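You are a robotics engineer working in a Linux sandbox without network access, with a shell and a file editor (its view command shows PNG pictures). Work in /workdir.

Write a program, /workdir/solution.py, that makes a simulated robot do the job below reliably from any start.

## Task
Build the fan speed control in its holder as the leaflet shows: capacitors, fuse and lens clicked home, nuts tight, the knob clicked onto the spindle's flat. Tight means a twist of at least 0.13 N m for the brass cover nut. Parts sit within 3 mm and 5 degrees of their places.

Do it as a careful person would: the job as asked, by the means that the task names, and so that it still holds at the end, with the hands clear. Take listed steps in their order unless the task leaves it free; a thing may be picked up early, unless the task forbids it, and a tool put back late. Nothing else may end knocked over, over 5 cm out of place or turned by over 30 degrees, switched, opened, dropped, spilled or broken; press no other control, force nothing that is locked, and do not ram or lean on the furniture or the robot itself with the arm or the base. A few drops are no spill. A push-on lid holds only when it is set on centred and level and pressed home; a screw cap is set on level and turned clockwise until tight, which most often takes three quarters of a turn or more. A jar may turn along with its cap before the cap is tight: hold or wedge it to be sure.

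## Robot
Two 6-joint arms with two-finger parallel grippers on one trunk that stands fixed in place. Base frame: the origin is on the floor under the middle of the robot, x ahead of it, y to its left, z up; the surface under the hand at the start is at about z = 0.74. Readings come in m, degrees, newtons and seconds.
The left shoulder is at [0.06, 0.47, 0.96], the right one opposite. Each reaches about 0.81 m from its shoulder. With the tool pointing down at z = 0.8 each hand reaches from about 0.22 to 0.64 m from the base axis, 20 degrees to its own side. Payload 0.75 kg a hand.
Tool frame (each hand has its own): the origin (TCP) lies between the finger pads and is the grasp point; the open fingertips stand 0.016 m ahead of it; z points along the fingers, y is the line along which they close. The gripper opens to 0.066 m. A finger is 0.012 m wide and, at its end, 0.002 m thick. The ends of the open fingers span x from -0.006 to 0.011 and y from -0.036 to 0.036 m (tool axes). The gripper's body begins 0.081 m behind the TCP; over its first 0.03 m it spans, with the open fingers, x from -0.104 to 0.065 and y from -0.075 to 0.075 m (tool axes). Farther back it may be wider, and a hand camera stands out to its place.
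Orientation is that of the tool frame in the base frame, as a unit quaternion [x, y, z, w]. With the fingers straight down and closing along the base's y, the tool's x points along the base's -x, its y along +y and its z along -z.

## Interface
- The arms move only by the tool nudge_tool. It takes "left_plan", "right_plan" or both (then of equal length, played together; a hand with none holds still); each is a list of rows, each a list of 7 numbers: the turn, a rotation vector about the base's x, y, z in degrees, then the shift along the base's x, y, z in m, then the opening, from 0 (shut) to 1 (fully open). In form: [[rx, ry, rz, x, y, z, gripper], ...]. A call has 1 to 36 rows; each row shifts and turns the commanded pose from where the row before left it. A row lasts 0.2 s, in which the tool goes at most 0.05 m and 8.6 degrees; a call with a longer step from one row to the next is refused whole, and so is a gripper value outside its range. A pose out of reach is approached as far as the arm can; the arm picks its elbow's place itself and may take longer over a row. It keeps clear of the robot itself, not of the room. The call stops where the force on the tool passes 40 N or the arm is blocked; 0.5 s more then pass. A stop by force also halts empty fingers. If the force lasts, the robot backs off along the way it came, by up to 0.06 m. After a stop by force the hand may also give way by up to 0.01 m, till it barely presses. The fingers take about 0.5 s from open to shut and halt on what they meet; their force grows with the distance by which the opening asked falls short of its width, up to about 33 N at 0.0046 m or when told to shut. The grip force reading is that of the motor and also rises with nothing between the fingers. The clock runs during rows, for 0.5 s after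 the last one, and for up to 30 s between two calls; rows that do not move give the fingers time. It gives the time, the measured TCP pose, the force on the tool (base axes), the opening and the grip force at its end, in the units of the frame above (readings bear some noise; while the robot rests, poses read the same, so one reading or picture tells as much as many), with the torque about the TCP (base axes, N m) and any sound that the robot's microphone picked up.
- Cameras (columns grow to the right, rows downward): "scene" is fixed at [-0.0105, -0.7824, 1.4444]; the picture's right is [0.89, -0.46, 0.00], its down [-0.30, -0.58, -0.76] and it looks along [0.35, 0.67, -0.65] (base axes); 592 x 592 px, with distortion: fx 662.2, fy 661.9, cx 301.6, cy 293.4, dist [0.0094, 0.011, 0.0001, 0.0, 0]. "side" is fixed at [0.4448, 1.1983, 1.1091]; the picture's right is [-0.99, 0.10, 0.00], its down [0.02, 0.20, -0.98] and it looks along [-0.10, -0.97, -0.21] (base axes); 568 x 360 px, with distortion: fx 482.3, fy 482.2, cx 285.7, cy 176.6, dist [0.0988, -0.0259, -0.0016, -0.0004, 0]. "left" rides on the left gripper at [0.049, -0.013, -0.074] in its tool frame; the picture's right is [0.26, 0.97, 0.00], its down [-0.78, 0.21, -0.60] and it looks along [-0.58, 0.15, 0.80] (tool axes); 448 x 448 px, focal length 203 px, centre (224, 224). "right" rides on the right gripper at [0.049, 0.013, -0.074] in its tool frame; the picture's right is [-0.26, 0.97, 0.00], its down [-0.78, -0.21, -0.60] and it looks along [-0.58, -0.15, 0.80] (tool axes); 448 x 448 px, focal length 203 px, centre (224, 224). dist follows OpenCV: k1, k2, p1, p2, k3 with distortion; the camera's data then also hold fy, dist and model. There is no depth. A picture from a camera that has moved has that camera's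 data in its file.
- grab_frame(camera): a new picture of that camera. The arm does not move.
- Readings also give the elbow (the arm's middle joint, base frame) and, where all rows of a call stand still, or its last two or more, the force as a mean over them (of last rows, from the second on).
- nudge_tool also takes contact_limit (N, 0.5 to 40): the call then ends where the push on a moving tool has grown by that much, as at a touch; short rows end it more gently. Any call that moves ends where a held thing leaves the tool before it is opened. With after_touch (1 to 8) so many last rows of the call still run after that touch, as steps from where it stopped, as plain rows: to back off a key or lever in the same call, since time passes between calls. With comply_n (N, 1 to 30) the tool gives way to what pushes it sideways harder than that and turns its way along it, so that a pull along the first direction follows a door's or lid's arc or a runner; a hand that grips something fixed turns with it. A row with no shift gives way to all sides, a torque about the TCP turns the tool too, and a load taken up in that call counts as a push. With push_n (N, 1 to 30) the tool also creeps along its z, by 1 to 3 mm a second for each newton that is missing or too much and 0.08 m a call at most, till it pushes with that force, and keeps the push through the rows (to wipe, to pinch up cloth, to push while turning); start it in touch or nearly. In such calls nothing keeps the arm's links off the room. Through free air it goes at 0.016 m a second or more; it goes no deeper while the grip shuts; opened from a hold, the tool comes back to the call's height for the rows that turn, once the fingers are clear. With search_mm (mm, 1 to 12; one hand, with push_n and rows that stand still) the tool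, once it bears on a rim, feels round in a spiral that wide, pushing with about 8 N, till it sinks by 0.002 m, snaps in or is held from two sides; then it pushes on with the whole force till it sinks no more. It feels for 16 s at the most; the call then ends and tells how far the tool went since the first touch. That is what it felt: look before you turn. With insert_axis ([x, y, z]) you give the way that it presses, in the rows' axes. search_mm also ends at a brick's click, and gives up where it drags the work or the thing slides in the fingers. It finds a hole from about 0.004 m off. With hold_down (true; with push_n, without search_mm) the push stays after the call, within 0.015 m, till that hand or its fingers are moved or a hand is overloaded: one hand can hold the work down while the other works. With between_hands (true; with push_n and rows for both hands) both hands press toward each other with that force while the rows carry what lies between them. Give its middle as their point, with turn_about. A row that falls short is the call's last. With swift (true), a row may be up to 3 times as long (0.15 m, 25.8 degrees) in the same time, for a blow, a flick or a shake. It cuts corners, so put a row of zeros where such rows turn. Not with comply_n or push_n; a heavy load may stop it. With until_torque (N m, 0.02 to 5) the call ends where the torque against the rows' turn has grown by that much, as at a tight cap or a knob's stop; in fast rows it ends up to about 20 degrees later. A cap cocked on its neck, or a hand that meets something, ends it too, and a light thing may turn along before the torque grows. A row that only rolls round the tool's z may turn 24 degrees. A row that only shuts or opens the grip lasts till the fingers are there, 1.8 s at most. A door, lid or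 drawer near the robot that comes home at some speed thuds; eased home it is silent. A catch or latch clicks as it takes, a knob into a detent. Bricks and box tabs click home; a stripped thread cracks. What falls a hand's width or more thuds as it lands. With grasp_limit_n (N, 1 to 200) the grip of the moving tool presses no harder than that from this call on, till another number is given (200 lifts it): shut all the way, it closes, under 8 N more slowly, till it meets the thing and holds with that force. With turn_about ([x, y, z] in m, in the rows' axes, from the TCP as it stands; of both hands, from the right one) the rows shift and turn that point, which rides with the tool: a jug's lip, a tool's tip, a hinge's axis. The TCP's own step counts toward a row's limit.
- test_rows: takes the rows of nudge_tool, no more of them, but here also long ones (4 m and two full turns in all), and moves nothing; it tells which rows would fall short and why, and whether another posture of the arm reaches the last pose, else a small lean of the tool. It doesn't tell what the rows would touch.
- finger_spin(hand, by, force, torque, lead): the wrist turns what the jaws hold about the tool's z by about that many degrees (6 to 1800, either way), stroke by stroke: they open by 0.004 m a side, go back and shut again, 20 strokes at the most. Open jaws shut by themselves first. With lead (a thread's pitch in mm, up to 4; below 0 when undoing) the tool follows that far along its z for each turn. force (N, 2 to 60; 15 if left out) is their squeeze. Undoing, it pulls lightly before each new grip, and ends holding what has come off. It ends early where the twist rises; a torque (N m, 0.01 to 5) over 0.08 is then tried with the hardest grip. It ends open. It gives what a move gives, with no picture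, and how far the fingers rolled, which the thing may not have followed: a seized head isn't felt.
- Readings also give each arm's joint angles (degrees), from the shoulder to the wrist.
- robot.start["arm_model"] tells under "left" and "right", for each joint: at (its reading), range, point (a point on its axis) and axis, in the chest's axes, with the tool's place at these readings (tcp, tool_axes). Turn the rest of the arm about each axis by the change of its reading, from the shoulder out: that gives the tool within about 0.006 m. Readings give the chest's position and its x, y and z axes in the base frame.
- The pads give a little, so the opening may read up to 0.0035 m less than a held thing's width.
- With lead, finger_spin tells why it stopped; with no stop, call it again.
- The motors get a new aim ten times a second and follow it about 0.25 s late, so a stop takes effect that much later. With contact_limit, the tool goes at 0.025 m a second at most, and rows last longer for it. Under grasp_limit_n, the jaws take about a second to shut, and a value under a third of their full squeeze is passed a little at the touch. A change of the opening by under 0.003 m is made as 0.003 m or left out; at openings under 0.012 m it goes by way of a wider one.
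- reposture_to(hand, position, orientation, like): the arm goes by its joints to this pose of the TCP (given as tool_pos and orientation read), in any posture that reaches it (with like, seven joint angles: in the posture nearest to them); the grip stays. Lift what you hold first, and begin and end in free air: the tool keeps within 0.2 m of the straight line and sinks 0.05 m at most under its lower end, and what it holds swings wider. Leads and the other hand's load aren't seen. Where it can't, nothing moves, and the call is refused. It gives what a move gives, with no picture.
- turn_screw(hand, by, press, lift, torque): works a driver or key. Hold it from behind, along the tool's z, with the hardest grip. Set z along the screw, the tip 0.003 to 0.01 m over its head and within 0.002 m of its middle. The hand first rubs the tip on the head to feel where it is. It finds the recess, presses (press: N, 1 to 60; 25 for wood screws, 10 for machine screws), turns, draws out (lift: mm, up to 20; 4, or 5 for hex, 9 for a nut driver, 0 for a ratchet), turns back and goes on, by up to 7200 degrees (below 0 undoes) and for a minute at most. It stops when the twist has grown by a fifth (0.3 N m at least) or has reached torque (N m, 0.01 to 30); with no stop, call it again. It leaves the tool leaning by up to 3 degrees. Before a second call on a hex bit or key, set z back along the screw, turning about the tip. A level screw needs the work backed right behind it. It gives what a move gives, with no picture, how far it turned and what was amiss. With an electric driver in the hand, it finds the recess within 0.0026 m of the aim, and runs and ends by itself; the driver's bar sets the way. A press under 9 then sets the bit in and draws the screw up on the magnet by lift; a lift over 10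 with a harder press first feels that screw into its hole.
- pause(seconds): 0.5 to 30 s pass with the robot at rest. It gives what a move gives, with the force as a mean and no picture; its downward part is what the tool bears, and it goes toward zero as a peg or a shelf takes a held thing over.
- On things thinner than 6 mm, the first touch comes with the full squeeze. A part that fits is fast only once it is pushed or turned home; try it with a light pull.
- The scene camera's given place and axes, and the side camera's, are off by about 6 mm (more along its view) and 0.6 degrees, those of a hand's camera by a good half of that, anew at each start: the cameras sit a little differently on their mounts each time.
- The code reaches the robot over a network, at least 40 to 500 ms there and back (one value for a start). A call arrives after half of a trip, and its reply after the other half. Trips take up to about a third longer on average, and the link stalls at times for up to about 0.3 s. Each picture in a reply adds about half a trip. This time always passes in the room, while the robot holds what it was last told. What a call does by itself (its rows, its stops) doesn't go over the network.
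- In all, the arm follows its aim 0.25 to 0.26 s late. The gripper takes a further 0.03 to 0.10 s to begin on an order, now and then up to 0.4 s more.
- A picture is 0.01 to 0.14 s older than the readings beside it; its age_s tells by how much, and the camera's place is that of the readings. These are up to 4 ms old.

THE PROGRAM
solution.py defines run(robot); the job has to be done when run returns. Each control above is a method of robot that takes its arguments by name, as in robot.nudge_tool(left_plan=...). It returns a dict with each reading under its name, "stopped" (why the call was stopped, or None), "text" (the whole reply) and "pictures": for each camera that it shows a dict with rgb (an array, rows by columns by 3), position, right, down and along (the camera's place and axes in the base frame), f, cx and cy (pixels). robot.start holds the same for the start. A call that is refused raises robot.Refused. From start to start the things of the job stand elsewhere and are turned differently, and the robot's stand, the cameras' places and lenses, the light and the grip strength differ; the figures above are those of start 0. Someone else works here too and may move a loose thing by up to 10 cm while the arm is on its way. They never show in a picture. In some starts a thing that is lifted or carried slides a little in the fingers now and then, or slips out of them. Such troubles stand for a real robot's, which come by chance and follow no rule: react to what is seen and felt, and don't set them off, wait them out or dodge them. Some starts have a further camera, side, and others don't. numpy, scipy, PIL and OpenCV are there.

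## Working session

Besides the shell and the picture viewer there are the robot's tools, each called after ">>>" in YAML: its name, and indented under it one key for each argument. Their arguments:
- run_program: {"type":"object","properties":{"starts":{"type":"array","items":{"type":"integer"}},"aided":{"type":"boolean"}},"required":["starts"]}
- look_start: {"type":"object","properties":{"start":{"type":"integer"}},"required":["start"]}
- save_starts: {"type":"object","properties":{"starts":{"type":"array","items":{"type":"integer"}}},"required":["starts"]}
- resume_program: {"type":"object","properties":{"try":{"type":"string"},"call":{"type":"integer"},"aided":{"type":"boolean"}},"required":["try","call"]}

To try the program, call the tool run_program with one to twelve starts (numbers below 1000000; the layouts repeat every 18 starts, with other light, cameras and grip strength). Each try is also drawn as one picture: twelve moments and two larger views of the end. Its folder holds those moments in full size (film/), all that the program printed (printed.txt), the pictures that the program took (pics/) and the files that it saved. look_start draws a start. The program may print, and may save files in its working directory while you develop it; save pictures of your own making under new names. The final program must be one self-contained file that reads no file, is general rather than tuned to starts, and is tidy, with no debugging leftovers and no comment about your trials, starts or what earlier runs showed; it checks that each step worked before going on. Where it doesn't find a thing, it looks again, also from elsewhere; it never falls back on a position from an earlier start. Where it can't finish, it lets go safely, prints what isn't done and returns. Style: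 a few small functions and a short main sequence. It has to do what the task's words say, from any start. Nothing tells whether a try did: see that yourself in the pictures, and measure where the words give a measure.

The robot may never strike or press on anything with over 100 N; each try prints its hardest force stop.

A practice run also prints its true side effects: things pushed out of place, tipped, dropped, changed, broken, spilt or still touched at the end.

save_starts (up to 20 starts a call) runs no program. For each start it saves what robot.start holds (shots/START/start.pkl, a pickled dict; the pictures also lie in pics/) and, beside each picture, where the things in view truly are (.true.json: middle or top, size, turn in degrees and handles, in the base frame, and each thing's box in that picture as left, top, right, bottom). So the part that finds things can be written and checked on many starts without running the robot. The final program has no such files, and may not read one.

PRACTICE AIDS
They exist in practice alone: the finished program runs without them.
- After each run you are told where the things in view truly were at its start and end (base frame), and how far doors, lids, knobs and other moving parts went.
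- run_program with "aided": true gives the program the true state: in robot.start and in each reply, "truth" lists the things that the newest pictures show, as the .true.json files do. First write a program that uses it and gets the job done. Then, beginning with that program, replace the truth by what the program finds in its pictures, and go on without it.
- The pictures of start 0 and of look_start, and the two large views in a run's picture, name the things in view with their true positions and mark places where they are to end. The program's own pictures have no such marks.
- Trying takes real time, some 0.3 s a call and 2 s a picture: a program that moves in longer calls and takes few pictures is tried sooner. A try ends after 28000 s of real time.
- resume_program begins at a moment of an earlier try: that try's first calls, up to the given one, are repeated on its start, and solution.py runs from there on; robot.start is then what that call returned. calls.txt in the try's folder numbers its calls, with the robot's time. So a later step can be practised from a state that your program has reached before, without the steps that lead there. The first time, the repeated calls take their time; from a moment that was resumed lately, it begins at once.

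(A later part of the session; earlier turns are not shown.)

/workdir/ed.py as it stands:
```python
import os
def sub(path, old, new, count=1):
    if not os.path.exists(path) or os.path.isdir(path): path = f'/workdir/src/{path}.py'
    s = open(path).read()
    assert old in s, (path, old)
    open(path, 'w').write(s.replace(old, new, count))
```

View /workdir/runs/027_start2/film.png

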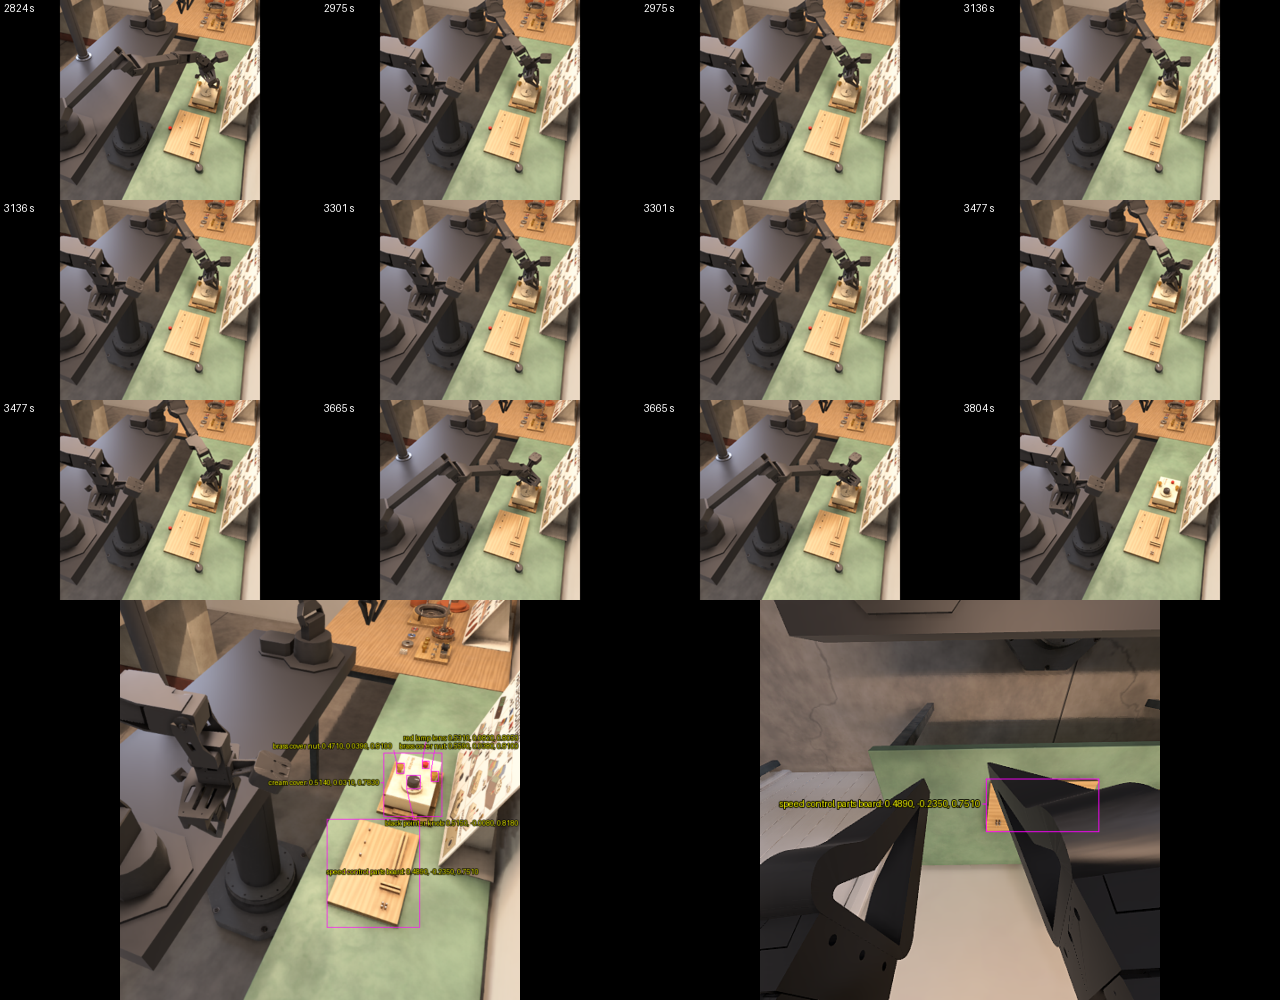

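```bash
cd /workdir; ./py - <<'E'
from ed import sub
sub('work', '''    if not part and arm.opening == 0:
''', '''    if part and part.name in room.fitted:
        part = arm.load = None
    if not part and arm.opening == 0:
''')
E
grep -h -A3 "SOUND" runs/019_start{1,2,5,6,11,14,17}/printed.txt | grep -B1 -A1 -E "press" | grep -E "press" | awk '{print $1,$3,$4}' | tr '\n' ';' | cut -c1-900; ./mk dev.py; rm -rf src_028; cp -r src src_028
```

```text
367 15 -0.06;557 15 0.8;1015 23 -0.78;1198 15 0.76;3610 15 -0.58;3771 15 2.42;539 15 0.22;718 15 1.04;874 15 1.42;1280 15 0.89;4081 15 0.26;4177 15 5.62;648 15 1.72;757 15 1.45;944 15 2.73;3026 15 -0.24;3120 15 3.94;366 15 0.94;670 15 -0.36;745 15 0.53;1034 15 1.01;2691 15 1.94;2765 15 2.57;421 8 5.1;652 15 1.94;727 15 0.8;985 27 -0.94;3711 15 1.08;3802 15 2.21;427 8 4.04;691 19 3.7;850 15 1.18;3905 15 0.4;4001 15 2.3;385 15 0.0;652 15 0.86;840 15 0.81;1255 19 0.45;3105 15 1.42;3183 15 2.04;
2119 solution.py
```

>>> run_program:
  starts: [36,39,40,44,48,52,43,45,46,49,51,37]
  aided: true

```text
start 36: the program ran to its end; ended at 3041 s after 1082 calls; force stops 3, the hardest at 44 N; side effects: none; picture: runs/028_start36/film.png
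truly, at the start (base frame, m): white contact disc middle [0.331, 0.109, 0.744], turned 63.0 degrees; wiper spindle middle [0.313, -0.277, 0.781], turned 120.0 degrees; pressure spring middle [0.466, -0.449, 0.748], turned -44.0 degrees; cream cover middle [0.467, 0.299, 0.763], turned 19.0 degrees; red film capacitor middle [0.258, -0.293, 0.745], turned 155.0 degrees; yellow film capacitor middle [0.297, -0.087, 0.746], turned 49.0 degrees; blue film capacitor middle [0.323, -0.168, 0.747], turned 114.0 degrees; porcelain fuse carrier middle [0.412, -0.508, 0.746], turned -105.0 degrees; brass cover nut middle [0.293, -0.432, 0.749], turned -112.0 degrees; brass cover nut middle [0.445, -0.26, 0.749], turned 38.0 degrees; red lamp lens middle [0.486, -0.341, 0.747], turned -94.0 degrees; black pointer knob middle [0.339, -0.477, 0.756], turned -92.0 degrees; speed control leaflet middle [0.567, -0.069, 0.887], turned -88.0 degrees; speed control base middle [0.415, -0.07, 0.779], turned -90.0 degrees; speed control parts board middle [0.368, -0.339, 0.751], turned -80.0 degrees
truly, at the end (base frame, m): white contact disc middle [0.415, -0.108, 0.764], turned -90.0 degrees; wiper spindle middle [0.422, -0.107, 0.791], turned -82.0 degrees; pressure spring middle [0.415, -0.108, 0.786], turned -91.0 degrees; cream cover middle [0.414, -0.07, 0.783], turned -90.0 degrees; red film capacitor middle [0.386, -0.028, 0.773], turned 90.0 degrees; yellow film capacitor middle [0.414, -0.028, 0.775], turned 90.0 degrees; blue film capacitor middle [0.443, -0.029, 0.776], turned 90.0 degrees; porcelain fuse carrier middle [0.415, 0.001, 0.775], turned 90.0 degrees; brass cover nut middle [0.371, -0.062, 0.81], turned 139.0 degrees; brass cover nut middle [0.459, -0.062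, 0.81], turned -84.0 degrees; red lamp lens middle [0.43, -0.018, 0.805], turned -101.0 degrees; black pointer knob middle [0.415, -0.108, 0.818], turned -92.0 degrees; speed control parts board middle [0.368, -0.338, 0.751], turned -78.0 degrees
truly, parts that move: light switch rocker turns from -7 (shut) to 7 (open) degrees: 7 at the start, 7 to 7 on the way, 7 at the end

start 39: the program ran to its end; ended at 2754 s after 1006 calls; force stops 0; side effects: none; picture: runs/028_start39/film.png
truly, at the start (base frame, m): white contact disc middle [0.284, -0.045, 0.744], turned 137.0 degrees; wiper spindle middle [0.522, -0.414, 0.769], turned 38.0 degrees; pressure spring middle [0.325, -0.123, 0.748], turned 165.0 degrees; cream cover middle [0.368, 0.162, 0.763], turned -53.0 degrees; red film capacitor middle [0.269, -0.45, 0.745], turned 115.0 degrees; yellow film capacitor middle [0.278, -0.085, 0.751], turned 40.0 degrees; blue film capacitor middle [0.328, -0.066, 0.749], turned -118.0 degrees; porcelain fuse carrier middle [0.464, -0.484, 0.746], turned -90.0 degrees; brass cover nut middle [0.385, -0.192, 0.749], turned -1.0 degrees; brass cover nut middle [0.308, -0.327, 0.752], turned 178.0 degrees; red lamp lens middle [0.465, -0.265, 0.759], turned -85.0 degrees; black pointer knob middle [0.397, -0.31, 0.761], turned 0.0 degrees; speed control leaflet middle [0.565, -0.077, 0.887], turned -90.0 degrees; speed control base middle [0.415, -0.07, 0.779], turned -90.0 degrees; speed control parts board middle [0.404, -0.321, 0.751], turned -87.0 degrees
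truly, at the end (base frame, m): white contact disc middle [0.414, -0.108, 0.764], turned -91.0 degrees; wiper spindle middle [0.422, -0.108, 0.791], turned -91.0 degrees; pressure spring middle [0.414, -0.108, 0.786], turned -36.0 degrees; cream cover middle [0.415, -0.07, 0.783], turned -91.0 degrees; blue film capacitor middle [0.443, -0.028, 0.776], turned 89.0 degrees; porcelain fuse carrier middle [0.415, 0.001, 0.775], turned 89.0 degrees; brass cover nut middle [0.459, -0.062, 0.81], turned 77.0 degrees; brass cover nut middle [0.371, -0.061, 0.81], turned -93.0 degrees; red lamp lens middle [0.431, -0.018, 0.805], turned 7.0 degrees; black pointer knob middle [0.414, -0.108, 0.818], turned -92.0 degrees; speed control parts board middle [0.404, -0.322, 0.751], turned -87.0 degrees
truly, parts that move: light switch rocker turns from -7 (shut) to 7 (open) degrees: 7 at the start, 7 to 7 on the way, 7 at the end

start 40: the program ran to its end; ended at 2740 s after 1017 calls; force stops 0; side effects: none; picture: runs/028_start40/film.png
truly, at the start (base frame, m): white contact disc middle [0.405, 0.188, 0.744], turned 25.0 degrees; wiper spindle middle [0.463, -0.379, 0.769], turned 55.0 degrees; pressure spring middle [0.454, -0.239, 0.76], turned 132.0 degrees; cream cover middle [0.46, 0.36, 0.763], turned -35.0 degrees; red film capacitor middle [0.476, 0.199, 0.745], turned -49.0 degrees; yellow film capacitor middle [0.551, -0.237, 0.746], turned 6.0 degrees; blue film capacitor middle [0.325, -0.137, 0.747], turned -38.0 degrees; porcelain fuse carrier middle [0.52, -0.103, 0.747], turned 38.0 degrees; brass cover nut middle [0.402, -0.09, 0.749], turned -51.0 degrees; brass cover nut middle [0.55, -0.174, 0.749], turned -170.0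 degrees; red lamp lens middle [0.375, -0.041, 0.747], turned -94.0 degrees; black pointer knob middle [0.333, -0.295, 0.749], turned 60.0 degrees; speed control base middle [0.465, 0.03, 0.779], turned -90.0 degrees; speed control parts board middle [0.44, -0.235, 0.751], turned -90.0 degrees; speed control leaflet middle [0.621, 0.03, 0.887], turned -90.0 degrees
truly, at the end (base frame, m): white contact disc middle [0.465, -0.008, 0.764], turned -90.0 degrees; wiper spindle middle [0.472, -0.009, 0.791], turned -93.0 degrees; pressure spring middle [0.465, -0.009, 0.786], turned 164.0 degrees; cream cover middle [0.466, 0.029, 0.783], turned -90.0 degrees; red film capacitor middle [0.436, 0.072, 0.773], turned 90.0 degrees; yellow film capacitor middle [0.464, 0.072, 0.775], turned 90.0 degrees; blue film capacitor middle [0.493, 0.072, 0.776], turned 90.0 degrees; porcelain fuse carrier middle [0.465, 0.101, 0.774], turned 90.0 degrees; brass cover nut middle [0.421, 0.038, 0.81], turned 71.0 degrees; brass cover nut middle [0.509, 0.037, 0.81], turned -172.0 degrees; red lamp lens middle [0.482, 0.081, 0.805], turned -66.0 degrees; black pointer knob middle [0.465, -0.009, 0.818], turned -92.0 degrees; speed control parts board middle [0.44, -0.235, 0.751], turned -90.0 degrees
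truly, parts that move: light switch rocker turns from -7 (shut) to 7 (open) degrees: 7 at the start, 7 to 7 on the way, 7 at the end

start 44: the program ran to its end; ended at 2557 s after 991 calls; force stops 0; side effects: none; picture: runs/028_start44/film.png
truly, at the start (base frame, m): white contact disc middle [0.34, -0.151, 0.744], turned 52.0 degrees; wiper spindle middle [0.465, -0.186, 0.769], turned -143.0 degrees; pressure spring middle [0.324, -0.394, 0.746], turned 102.0 degrees; cream cover middle [0.401, 0.223, 0.763], turned 64.0 degrees; red film capacitor middle [0.424, -0.467, 0.757], turned 153.0 degrees; yellow film capacitor middle [0.331, -0.239, 0.746], turned -10.0 degrees; blue film capacitor middle [0.432, -0.508, 0.747], turned 36.0 degrees; porcelain fuse carrier middle [0.359, -0.424, 0.758], turned -142.0 degrees; brass cover nut middle [0.557, -0.447, 0.749], turned -142.0 degrees; brass cover nut middle [0.407, -0.332, 0.761], turned 89.0 degrees; red lamp lens middle [0.328, -0.166, 0.756], turned -27.0 degrees; black pointer knob middle [0.569, -0.39, 0.749], turned 101.0 degrees; speed control base middle [0.465, -0.07, 0.779], turned -90.0 degrees; speed control leaflet middle [0.621, -0.08, 0.887], turned -89.0 degrees; speed control parts board middle [0.418, -0.366, 0.751], turned -78.0 degrees
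truly, at the end (base frame, m): white contact disc middle [0.465, -0.108, 0.764], turned -91.0 degrees; wiper spindle middle [0.472, -0.108, 0.791], turned -91.0 degrees; pressure spring middle [0.464, -0.108, 0.786], turned 126.0 degrees; cream cover middle [0.465, -0.069, 0.783], turned -90.0 degrees; red film capacitor middle [0.436, -0.028, 0.773], turned 89.0 degrees; yellow film capacitor middle [0.464, -0.028, 0.775], turned -91.0 degrees; blue film capacitor middle [0.493, -0.028, 0.776], turned 89.0 degrees; porcelain fuse carrier middle [0.466, 0.001, 0.775], turned 89.0 degrees; brass cover nut middle [0.421, -0.061, 0.81], turned 147.0 degrees; brass cover nut middle [0.509, -0.062, 0.81], turned 4.0 degrees; red lamp lens middle [0.481, -0.017, 0.805], turned -178.0 degrees; black pointer knob middle [0.465, -0.108, 0.818], turned -94.0 degrees; speed control parts board middle [0.418, -0.366, 0.751], turned -78.0 degrees
truly, parts that move: light switch rocker turns from -7 (shut) to 7 (open) degrees: 7 at the start, 7 to 7 on the way, 7 at the end

start 48: the program ran to its end; ended at 4681 s after 1983 calls; force stops 0; side effects: none; picture: runs/028_start48/film.png
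truly, at the start (base frame, m): white contact disc middle [0.46, 0.182, 0.744], turned -179.0 degrees; wiper spindle middle [0.585, -0.507, 0.769], turned 148.0 degrees; pressure spring middle [0.505, -0.274, 0.76], turned 90.0 degrees; cream cover middle [0.574, 0.199, 0.763], turned -96.0 degrees; red film capacitor middle [0.443, -0.414, 0.745], turned -72.0 degrees; yellow film capacitor middle [0.468, -0.526, 0.746], turned -130.0 degrees; blue film capacitor middle [0.426, -0.153, 0.747], turned 86.0 degrees; porcelain fuse carrier middle [0.46, -0.461, 0.755], turned -172.0 degrees; brass cover nut middle [0.438, -0.363, 0.749], turned -22.0 degrees; brass cover nut middle [0.595, -0.295, 0.761], turned 131.0 degrees; red lamp lens middle [0.606, -0.191, 0.747], turned -4.0 degrees; black pointer knob middle [0.665, -0.336, 0.749], turned -60.0 degrees; speed control base middle [0.565, -0.07, 0.779], turned -90.0 degrees
truly, at the end (base frame, m): white contact disc middle [0.564, -0.108, 0.764], turned -91.0 degrees; wiper spindle middle [0.572, -0.108, 0.791], turned -92.0 degrees; pressure spring middle [0.564, -0.108, 0.786], turned -4.0 degrees; cream cover middle [0.566, -0.07, 0.783], turned -91.0 degrees; red film capacitor middle [0.536, -0.028, 0.773], turned 89.0 degrees; yellow film capacitor middle [0.564, -0.028, 0.774], turned -91.0 degrees; blue film capacitor middle [0.593, -0.028, 0.776], turned 89.0 degrees; porcelain fuse carrier middle [0.565, 0.001, 0.775], turned 89.0 degrees; brass cover nut middle [0.521, -0.061, 0.81], turned 73.0 degrees; brass cover nut middle [0.609, -0.062, 0.81], turned -44.0 degrees; red lamp lens middle [0.606, -0.191, 0.747], turned -4.0 degrees; black pointer knob middle [0.665, -0.336, 0.749], turned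 -60.0 degrees; speed control base middle [0.565, -0.07, 0.779], turned -91.0 degrees; speed control leaflet middle [0.724, -0.086, 0.887], turned -90.0 degrees; speed control parts board middle [0.531, -0.378, 0.751], turned -82.0 degrees
truly, parts that move: light switch rocker turns from -7 (shut) to 7 (open) degrees: 7 at the start, 7 to 7 on the way, 7 at the end

start 52: the program ran to its end; ended at 4683 s after 1870 calls; force stops 0; side effects: none; picture: runs/028_start52/film.png
truly, at the start (base frame, m): white contact disc middle [0.389, 0.274, 0.744], turned -104.0 degrees; wiper spindle middle [0.414, -0.109, 0.745], turned 69.0 degrees; pressure spring middle [0.501, -0.336, 0.76], turned 157.0 degrees; cream cover middle [0.515, 0.264, 0.763], turned 83.0 degrees; red film capacitor middle [0.503, -0.453, 0.745], turned 27.0 degrees; yellow film capacitor middle [0.364, 0.037, 0.746], turned -46.0 degrees; blue film capacitor middle [0.508, -0.139, 0.747], turned -7.0 degrees; porcelain fuse carrier middle [0.554, -0.276, 0.759], turned -8.0 degrees; brass cover nut middle [0.422, -0.01, 0.749], turned -177.0 degrees; brass cover nut middle [0.61, -0.402, 0.749], turned -109.0 degrees; red lamp lens middle [0.391, -0.365, 0.747], turned -14.0 degrees; black pointer knob middle [0.575, -0.194, 0.756], turned -135.0 degrees; speed control parts board middle [0.49, -0.285, 0.751], turned -90.0 degrees; speed control base middle [0.515, -0.02, 0.779], turned -90.0 degrees; speed control leaflet middle [0.671, -0.02, 0.887], turned -90.0 degrees
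truly, at the end (base frame, m): white contact disc middle [0.514, -0.058, 0.764], turned -91.0 degrees; wiper spindle middle [0.522, -0.059, 0.791], turned -93.0 degrees; pressure spring middle [0.514, -0.058, 0.786], turned -160.0 degrees; cream cover middle [0.515, -0.02, 0.783], turned -91.0 degrees; red film capacitor middle [0.487, 0.022, 0.773], turned 89.0 degrees; yellow film capacitor middle [0.515, 0.022, 0.775], turned 89.0 degrees; blue film capacitor middle [0.543, 0.022, 0.776], turned 89.0 degrees; porcelain fuse carrier middle [0.516, 0.051, 0.775], turned 89.0 degrees; brass cover nut middle [0.471, -0.011, 0.81], turned 66.0 degrees; brass cover nut middle [0.559, -0.013, 0.81], turned -50.0 degrees; red lamp lens middle [0.391, -0.365, 0.747], turned -14.0 degrees; black pointer knob middle [0.575, -0.194, 0.756], turned -134.0 degrees; speed control base middle [0.515, -0.02, 0.779], turned -91.0 degrees; speed control leaflet middle [0.672, -0.007, 0.887], turned -90.0 degrees; speed control parts board middle [0.491, -0.282, 0.751], turned -89.0 degrees
truly, parts that move: light switch rocker turns from -7 (shut) to 7 (open) degrees: 7 at the start, 7 to 7 on the way, 7 at the end

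start 43: the program ran to its end; ended at 1262 s after 454 calls; force stops 0; side effects: none; picture: runs/028_start43/film.png
truly, at the start (base frame, m): white contact disc middle [0.432, 0.097, 0.744], turned -117.0 degrees; wiper spindle middle [0.453, -0.165, 0.769], turned -13.0 degrees; pressure spring middle [0.396, 0.122, 0.746], turned -119.0 degrees; cream cover middle [0.515, 0.315, 0.763], turned 69.0 degrees; red film capacitor middle [0.477, -0.099, 0.745], turned -107.0 degrees; yellow film capacitor middle [0.598, -0.308, 0.758], turned -173.0 degrees; blue film capacitor middle [0.579, -0.389, 0.747], turned -164.0 degrees; porcelain fuse carrier middle [0.621, -0.132, 0.755], turned 0.0 degrees; brass cover nut middle [0.422, -0.248, 0.749], turned 54.0 degrees; brass cover nut middle [0.554, -0.201, 0.761], turned -139.0 degrees; red lamp lens middle [0.516, -0.224, 0.759], turned -151.0 degrees; black pointer knob middle [0.435, -0.103, 0.749], turned 10.0 degrees; speed control base middle [0.565, 0.03, 0.779], turned -90.0 degrees; speed control parts board middle [0.54, -0.235, 0.751], turned -90.0 degrees; speed control leaflet middle [0.718, 0.047, 0.887], turned -91.0 degrees
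truly, at the end (base frame, m): white contact disc middle [0.432, 0.097, 0.744], turned -117.0 degrees; wiper spindle middle [0.453, -0.165, 0.769], turned -13.0 degrees; pressure spring middle [0.396, 0.122, 0.746], turned -119.0 degrees; cream cover middle [0.515, 0.315, 0.763], turned 69.0 degrees; red film capacitor middle [0.536, 0.073, 0.773], turned 90.0 degrees; yellow film capacitor middle [0.564, 0.072, 0.775], turned 90.0 degrees; blue film capacitor middle [0.593, 0.072, 0.776], turned 90.0 degrees; porcelain fuse carrier middle [0.621, -0.132, 0.755], turned 0.0 degrees; brass cover nut middle [0.422, -0.248, 0.749], turned 54.0 degrees; brass cover nut middle [0.553, -0.202, 0.761], turned -139.0 degrees; red lamp lens middle [0.516, -0.225, 0.759], turned -151.0 degrees; black pointer knob middle [0.434, -0.104, 0.749], turned 10.0 degrees; speed control parts board middle [0.54, -0.236, 0.751], turned -90.0 degrees; speed control base middle [0.565, 0.03, 0.779], turned -90.0 degrees; speed control leaflet middle [0.718, 0.047, 0.887], turned -91.0 degrees

start 45: the program ran to its end; ended at 3484 s after 1106 calls; force stops 0; side effects: none; picture: runs/028_start45/film.png
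truly, at the start (base frame, m): white contact disc middle [0.465, 0.225, 0.744], turned 130.0 degrees; wiper spindle middle [0.417, -0.23, 0.769], turned -173.0 degrees; pressure spring middle [0.632, -0.245, 0.748], turned -32.0 degrees; cream cover middle [0.629, 0.441, 0.763], turned 31.0 degrees; red film capacitor middle [0.541, -0.15, 0.757], turned 171.0 degrees; yellow film capacitor middle [0.438, 0.016, 0.746], turned -161.0 degrees; blue film capacitor middle [0.452, -0.278, 0.754], turned -161.0 degrees; porcelain fuse carrier middle [0.654, -0.298, 0.746], turned 95.0 degrees; brass cover nut middle [0.632, -0.179, 0.749], turned -145.0 degrees; brass cover nut middle [0.49, -0.348, 0.749], turned 124.0 degrees; red lamp lens middle [0.571, -0.339, 0.747], turned -65.0 degrees; black pointer knob middle [0.612, -0.04, 0.749], turned 28.0 degrees; speed control parts board middle [0.54, -0.185, 0.751], turned -90.0 degrees; speed control base middle [0.565, 0.08, 0.779], turned -90.0 degrees; speed control leaflet middle [0.721, 0.08, 0.887], turned -90.0 degrees
truly, at the end (base frame, m): white contact disc middle [0.565, 0.042, 0.764], turned -90.0 degrees; wiper spindle middle [0.572, 0.042, 0.791], turned -90.0 degrees; cream cover middle [0.565, 0.08, 0.783], turned -90.0 degrees; red film capacitor middle [0.536, 0.123, 0.773], turned 90.0 degrees; yellow film capacitor middle [0.564, 0.123, 0.775], turned 90.0 degrees; blue film capacitor middle [0.593, 0.122, 0.776], turned -90.0 degrees; porcelain fuse carrier middle [0.565, 0.151, 0.775], turned 90.0 degrees; brass cover nut middle [0.521, 0.089, 0.81], turned 50.0 degrees; brass cover nut middle [0.609, 0.088, 0.81], turned 53.0 degrees; red lamp lens middle [0.581, 0.132, 0.805], turned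 -72.0 degrees; black pointer knob middle [0.564, 0.042, 0.818], turned -91.0 degrees
truly, parts that move: light switch rocker turns from -7 (shut) to 7 (open) degrees: 7 at the start, 7 to 7 on the way, 7 at the end

start 46: the program ran to its end; ended at 2448 s after 931 calls; force stops 0; side effects: none; picture: runs/028_start46/film.png
truly, at the start (base frame, m): white contact disc middle [0.386, -0.096, 0.744], turned -3.0 degrees; wiper spindle middle [0.463, -0.397, 0.781], turned -23.0 degrees; pressure spring middle [0.488, -0.467, 0.76], turned -1.0 degrees; cream cover middle [0.532, 0.275, 0.763], turned -62.0 degrees; red film capacitor middle [0.631, -0.326, 0.745], turned 103.0 degrees; yellow film capacitor middle [0.459, -0.21, 0.746], turned -162.0 degrees; blue film capacitor middle [0.399, -0.279, 0.759], turned 3.0 degrees; porcelain fuse carrier middle [0.396, -0.184, 0.746], turned 50.0 degrees; brass cover nut middle [0.354, 0.054, 0.749], turned -143.0 degrees; brass cover nut middle [0.402, -0.009, 0.749], turned 51.0 degrees; red lamp lens middle [0.485, -0.34, 0.759], turned 97.0 degrees; black pointer knob middle [0.551, -0.253, 0.757], turned -77.0 degrees; speed control base middle [0.515, -0.07, 0.779], turned -90.0 degrees; speed control leaflet middle [0.664, -0.06, 0.887], turned -90.0 degrees; speed control parts board middle [0.47, -0.363, 0.751], turned -88.0 degrees
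truly, at the end (base frame, m): white contact disc middle [0.514, -0.108, 0.764], turned -91.0 degrees; wiper spindle middle [0.522, -0.108, 0.791], turned -88.0 degrees; pressure spring middle [0.515, -0.108, 0.786], turned 18.0 degrees; cream cover middle [0.514, -0.07, 0.783], turned -90.0 degrees; red film capacitor middle [0.487, -0.028, 0.773], turned 89.0 degrees; yellow film capacitor middle [0.515, -0.028, 0.775], turned -91.0 degrees; blue film capacitor middle [0.544, -0.029, 0.776], turned 89.0 degrees; porcelain fuse carrier middle [0.516, 0.001, 0.775], turned 89.0 degrees; brass cover nut middle [0.559, -0.062, 0.81], turned -6.0 degrees; brass cover nut middle [0.471, -0.061, 0.81], turned -20.0 degrees; red lamp lens middle [0.531, -0.018, 0.805], turned -165.0 degrees; black pointer knob middle [0.515, -0.108, 0.818], turned -89.0 degrees; speed control parts board middle [0.47, -0.363, 0.751], turned -88.0 degrees
truly, parts that move: light switch rocker turns from -7 (shut) to 7 (open) degrees: 7 at the start, 7 to 7 on the way, 7 at the end

start 49: the program ran to its end; ended at 3704 s after 1518 calls; force stops 0; side effects: none; picture: runs/028_start49/film.png
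truly, at the start (base frame, m): white contact disc middle [0.44, -0.001, 0.744], turned 162.0 degrees; wiper spindle middle [0.48, -0.113, 0.769], turned 151.0 degrees; pressure spring middle [0.65, -0.426, 0.748], turned -120.0 degrees; cream cover middle [0.522, 0.265, 0.763], turned 158.0 degrees; red film capacitor middle [0.669, -0.31, 0.745], turned 115.0 degrees; yellow film capacitor middle [0.411, -0.099, 0.746], turned 49.0 degrees; blue film capacitor middle [0.526, -0.361, 0.759], turned 134.0 degrees; porcelain fuse carrier middle [0.429, -0.352, 0.746], turned -170.0 degrees; brass cover nut middle [0.642, -0.372, 0.749], turned 84.0 degrees; brass cover nut middle [0.414, -0.293, 0.749], turned -145.0 degrees; red lamp lens middle [0.478, -0.276, 0.759], turned 61.0 degrees; black pointer knob middle [0.57, -0.141, 0.749], turned 166.0 degrees; speed control parts board middle [0.54, -0.285, 0.751], turned -90.0 degrees; speed control base middle [0.565, -0.02, 0.779], turned -90.0 degrees
truly, at the end (base frame, m): white contact disc middle [0.564, -0.058, 0.764], turned -89.0 degrees; wiper spindle middle [0.572, -0.058, 0.791], turned -94.0 degrees; pressure spring middle [0.564, -0.058, 0.786], turned -11.0 degrees; cream cover middle [0.566, -0.02, 0.783], turned -90.0 degrees; red film capacitor middle [0.537, 0.023, 0.773], turned 89.0 degrees; yellow film capacitor middle [0.565, 0.022, 0.775], turned -91.0 degrees; blue film capacitor middle [0.594, 0.022, 0.776], turned 89.0 degrees; porcelain fuse carrier middle [0.566, 0.051, 0.775], turned 89.0 degrees; brass cover nut middle [0.521, -0.011, 0.81], turned 109.0 degrees; brass cover nut middle [0.609, -0.013, 0.81], turned 148.0 degrees; red lamp lens middle [0.582, 0.032, 0.805],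 turned 12.0 degrees; black pointer knob middle [0.565, -0.058, 0.818], turned -82.0 degrees; speed control parts board middle [0.54, -0.285, 0.751], turned -90.0 degrees
truly, parts that move: light switch rocker turns from -7 (shut) to 7 (open) degrees: 7 at the start, 7 to 7 on the way, 7 at the end

start 51: the program ran to its end; ended at 2640 s after 1004 calls; force stops 0; side effects: none; picture: runs/028_start51/film.png
truly, at the start (base frame, m): white contact disc middle [0.357, 0.128, 0.744], turned 7.0 degrees; wiper spindle middle [0.318, -0.169, 0.769], turned -30.0 degrees; pressure spring middle [0.536, -0.33, 0.748], turned 179.0 degrees; cream cover middle [0.406, 0.286, 0.763], turned -112.0 degrees; red film capacitor middle [0.388, -0.167, 0.757], turned -96.0 degrees; yellow film capacitor middle [0.322, 0.008, 0.746], turned 27.0 degrees; blue film capacitor middle [0.531, -0.418, 0.747], turned -54.0 degrees; porcelain fuse carrier middle [0.583, -0.314, 0.746], turned -69.0 degrees; brass cover nut middle [0.367, -0.064, 0.749], turned 135.0 degrees; brass cover nut middle [0.451, -0.247, 0.761], turned -75.0 degrees; red lamp lens middle [0.313, -0.271, 0.747], turned 23.0 degrees; black pointer knob middle [0.346, -0.354, 0.749], turned 58.0 degrees; speed control base middle [0.465, -0.02, 0.779], turned -90.0 degrees; speed control parts board middle [0.44, -0.285, 0.751], turned -90.0 degrees; speed control leaflet middle [0.618, -0.043, 0.887], turned -88.0 degrees
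truly, at the end (base frame, m): white contact disc middle [0.464, -0.058, 0.764], turned -91.0 degrees; wiper spindle middle [0.472, -0.058, 0.791], turned -89.0 degrees; pressure spring middle [0.464, -0.057, 0.786], turned -156.0 degrees; cream cover middle [0.466, -0.02, 0.783], turned -91.0 degrees; red film capacitor middle [0.437, 0.022, 0.773], turned 89.0 degrees; yellow film capacitor middle [0.465, 0.022, 0.775], turned 89.0 degrees; blue film capacitor middle [0.494, 0.022, 0.776], turned -91.0 degrees; porcelain fuse carrier middle [0.466, 0.051, 0.775], turned 89.0 degrees; brass cover nut middle [0.421, -0.012, 0.81], turned 138.0 degrees; brass cover nut middle [0.509, -0.013, 0.81], turned -17.0 degrees; red lamp lens middle [0.482, 0.032, 0.805], turned 150.0 degrees; black pointer knob middle [0.465, -0.058, 0.818], turned -84.0 degrees; speed control parts board middle [0.44, -0.285, 0.751], turned -90.0 degrees
truly, parts that move: light switch rocker turns from -7 (shut) to 7 (open) degrees: 7 at the start, 7 to 7 on the way, 7 at the end

start 37: the program ran to its end; ended at 1399 s after 523 calls; force stops 0; side effects: none; picture: runs/028_start37/film.png
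truly, at the start (base frame, m): white contact disc middle [0.439, 0.241, 0.744], turned -16.0 degrees; wiper spindle middle [0.545, -0.19, 0.781], turned 72.0 degrees; pressure spring middle [0.624, -0.107, 0.746], turned -4.0 degrees; cream cover middle [0.582, 0.271, 0.763], turned -92.0 degrees; red film capacitor middle [0.433, -0.307, 0.745], turned 79.0 degrees; yellow film capacitor middle [0.444, 0.071, 0.746], turned 56.0 degrees; blue film capacitor middle [0.417, -0.264, 0.747], turned -14.0 degrees; porcelain fuse carrier middle [0.437, -0.212, 0.746], turned -61.0 degrees; brass cover nut middle [0.638, -0.337, 0.749], turned -51.0 degrees; brass cover nut middle [0.637, -0.219, 0.749], turned -147.0 degrees; red lamp lens middle [0.682, -0.303, 0.747], turned -85.0 degrees; black pointer knob middle [0.463, -0.011, 0.749], turned 153.0 degrees; speed control base middle [0.565, 0.03, 0.779], turned -90.0 degrees; speed control leaflet middle [0.721, 0.03, 0.887], turned -90.0 degrees
truly, at the end (base frame, m): white contact disc middle [0.565, -0.009, 0.764], turned -89.0 degrees; wiper spindle middle [0.545, -0.19, 0.781], turned 72.0 degrees; pressure spring middle [0.624, -0.107, 0.746], turned -4.0 degrees; cream cover middle [0.582, 0.271, 0.763], turned -92.0 degrees; red film capacitor middle [0.536, 0.072, 0.773], turned 90.0 degrees; yellow film capacitor middle [0.564, 0.072, 0.775], turned 90.0 degrees; blue film capacitor middle [0.593, 0.072, 0.776], turned 90.0 degrees; porcelain fuse carrier middle [0.565, 0.101, 0.775], turned 90.0 degrees; brass cover nut middle [0.638, -0.337, 0.749], turned -51.0 degrees; brass cover nut middle [0.637, -0.219, 0.749], turned -147.0 degrees; red lamp lens middle [0.682, -0.303, 0.747], turned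 -85.0 degrees; black pointer knob middle [0.463, -0.011, 0.749], turned 153.0 degrees; motor parts board middle [0.485, 0.845, 0.752], turned -90.0 degrees; speed control parts board middle [0.54, -0.235, 0.751], turned -90.0 degrees
truly, parts that move: light switch rocker turns from -7 (shut) to 7 (open) degrees: 7 at the start, 7 to 7 on the way, 7 at the end
```

```bash
cd /workdir; for s in 36 39 40 44 48 52 43 45 46 49 51 37; do echo "== $s"; grep -E "Setback|ABORT|Traceback|Error|STOPPED|takes a twist|Not fitted|built|thud|crack|^real" runs/028_start$s/printed.txt | cut -c1-150; done
```

```text
== 36
 1572 STOPPED stopped in row 11 (right hand): the force on the tool passed its limit at 40 N (the readings are from after the stop); the commanded pos
Setback: the right arm met with trouble: stopped in row 11 (right hand): the force on the tool passed its limit at 40 N (the readings are from after t
 1619 STOPPED stopped in row 9 (right hand): the force on the tool passed its limit at 42 N (the readings are from after the stop); the commanded pose
Setback: the right arm met with trouble: stopped in row 9 (right hand): the force on the tool passed its limit at 42 N (the readings are from after th
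 1672 STOPPED stopped in row 11 (right hand): the force on the tool passed its limit at 44 N (the readings are from after the stop); the commanded pos
Setback: the right arm met with trouble: stopped in row 11 (right hand): the force on the tool passed its limit at 44 N (the readings are from after t
The near nut takes a twist of 0.22 N m.
The far nut takes a twist of 0.17 N m.
The fan speed control is built.
real 3877.558622598648 cpu 488.537436963
== 39
Setback: the spring does not sit right.
The near nut takes a twist of 0.29 N m.
The far nut takes a twist of 0.20 N m.
The fan speed control is built.
real 3342.4970257282257 cpu 377.180711664
== 40
Setback: the spring does not sit right.
 1319 STOPPED stopped in row 12 (left hand): the held thing left the tool; the commanded pose is now the measured one
Setback: the left arm met with trouble: stopped in row 12 (left hand): the held thing left the tool; the commanded pose is now the measured one.
The near nut takes a twist of 0.18 N m.
The far nut takes a twist of 0.19 N m.
The fan speed control is built.
real 3294.1798045635223 cpu 303.794648063
== 44
The near nut takes a twist of 0.23 N m.
The far nut takes a twist of 0.22 N m.
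The fan speed control is built.
real 3080.594689846039 cpu 318.509211523
== 48
The near nut takes a twist of 0.17 N m.
Setback: the far nut does not come tight.
Setback: the far nut does not come tight.
Setback: the far nut does not come tight.
Setback: the far nut does not come tight.
ABORT ('SETBACK', 9)
real 5342.320938825607 cpu 327.055360603
== 52
The near nut takes a twist of 0.19 N m.
Setback: the far nut does not come tight.
Setback: the far nut does not come tight.
Setback: the far nut does not come tight.
Setback: the far nut does not come tight.
ABORT ('SETBACK', 9)
real 5614.454687356949 cpu 340.060412187
== 43
Setback: the blue capacitor does not go home.
Setback: no hand gets at the fuse.
Setback: no hand gets at the fuse.
Setback: no hand gets at the fuse.
Setback: no hand gets at the fuse.
ABORT ('SETBACK', 3)
real 1670.1662001609802 cpu 244.581345203
== 45
 1384 STOPPED stopped in row 22 (left hand): the held thing left the tool; the commanded pose is now the measured one
Setback: the left arm met with trouble: stopped in row 22 (left hand): the held thing left the tool; the commanded pose is now the measured one.
Setback: the near nut is not where it was.
The near nut takes a twist of 0.18 N m.
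The far nut takes a twist of 0.18 N m.
The fan speed control is built.
real 3678.315764904022 cpu 307.531126295
== 46
The near nut takes a twist of 0.22 N m.
The far nut takes a twist of 0.17 N m.
The fan speed control is built.
real 3004.608812570572 cpu 276.146081624
== 49
Setback: the fingers missed the spindle.
Setback: the spring does not sit right.
Setback: the spring has turned in the fingers.
The near nut takes a twist of 0.16 N m.
The far nut takes a twist of 0.23 N m.
The fan speed control is built.
real 4264.845352649689 cpu 314.6045256
== 51
The near nut takes a twist of 0.20 N m.
The far nut takes a twist of 0.16 N m.
The fan speed control is built.
real 3304.148300886154 cpu 317.128744344
== 37
Setback: the spindle is not to be seen.
Setback: the spindle is not to be seen.
Setback: the spindle is not to be seen.
Setback: the spindle is not to be seen.
ABORT ('SETBACK', 5)
real 1831.7995796203613 cpu 270.119487684
```

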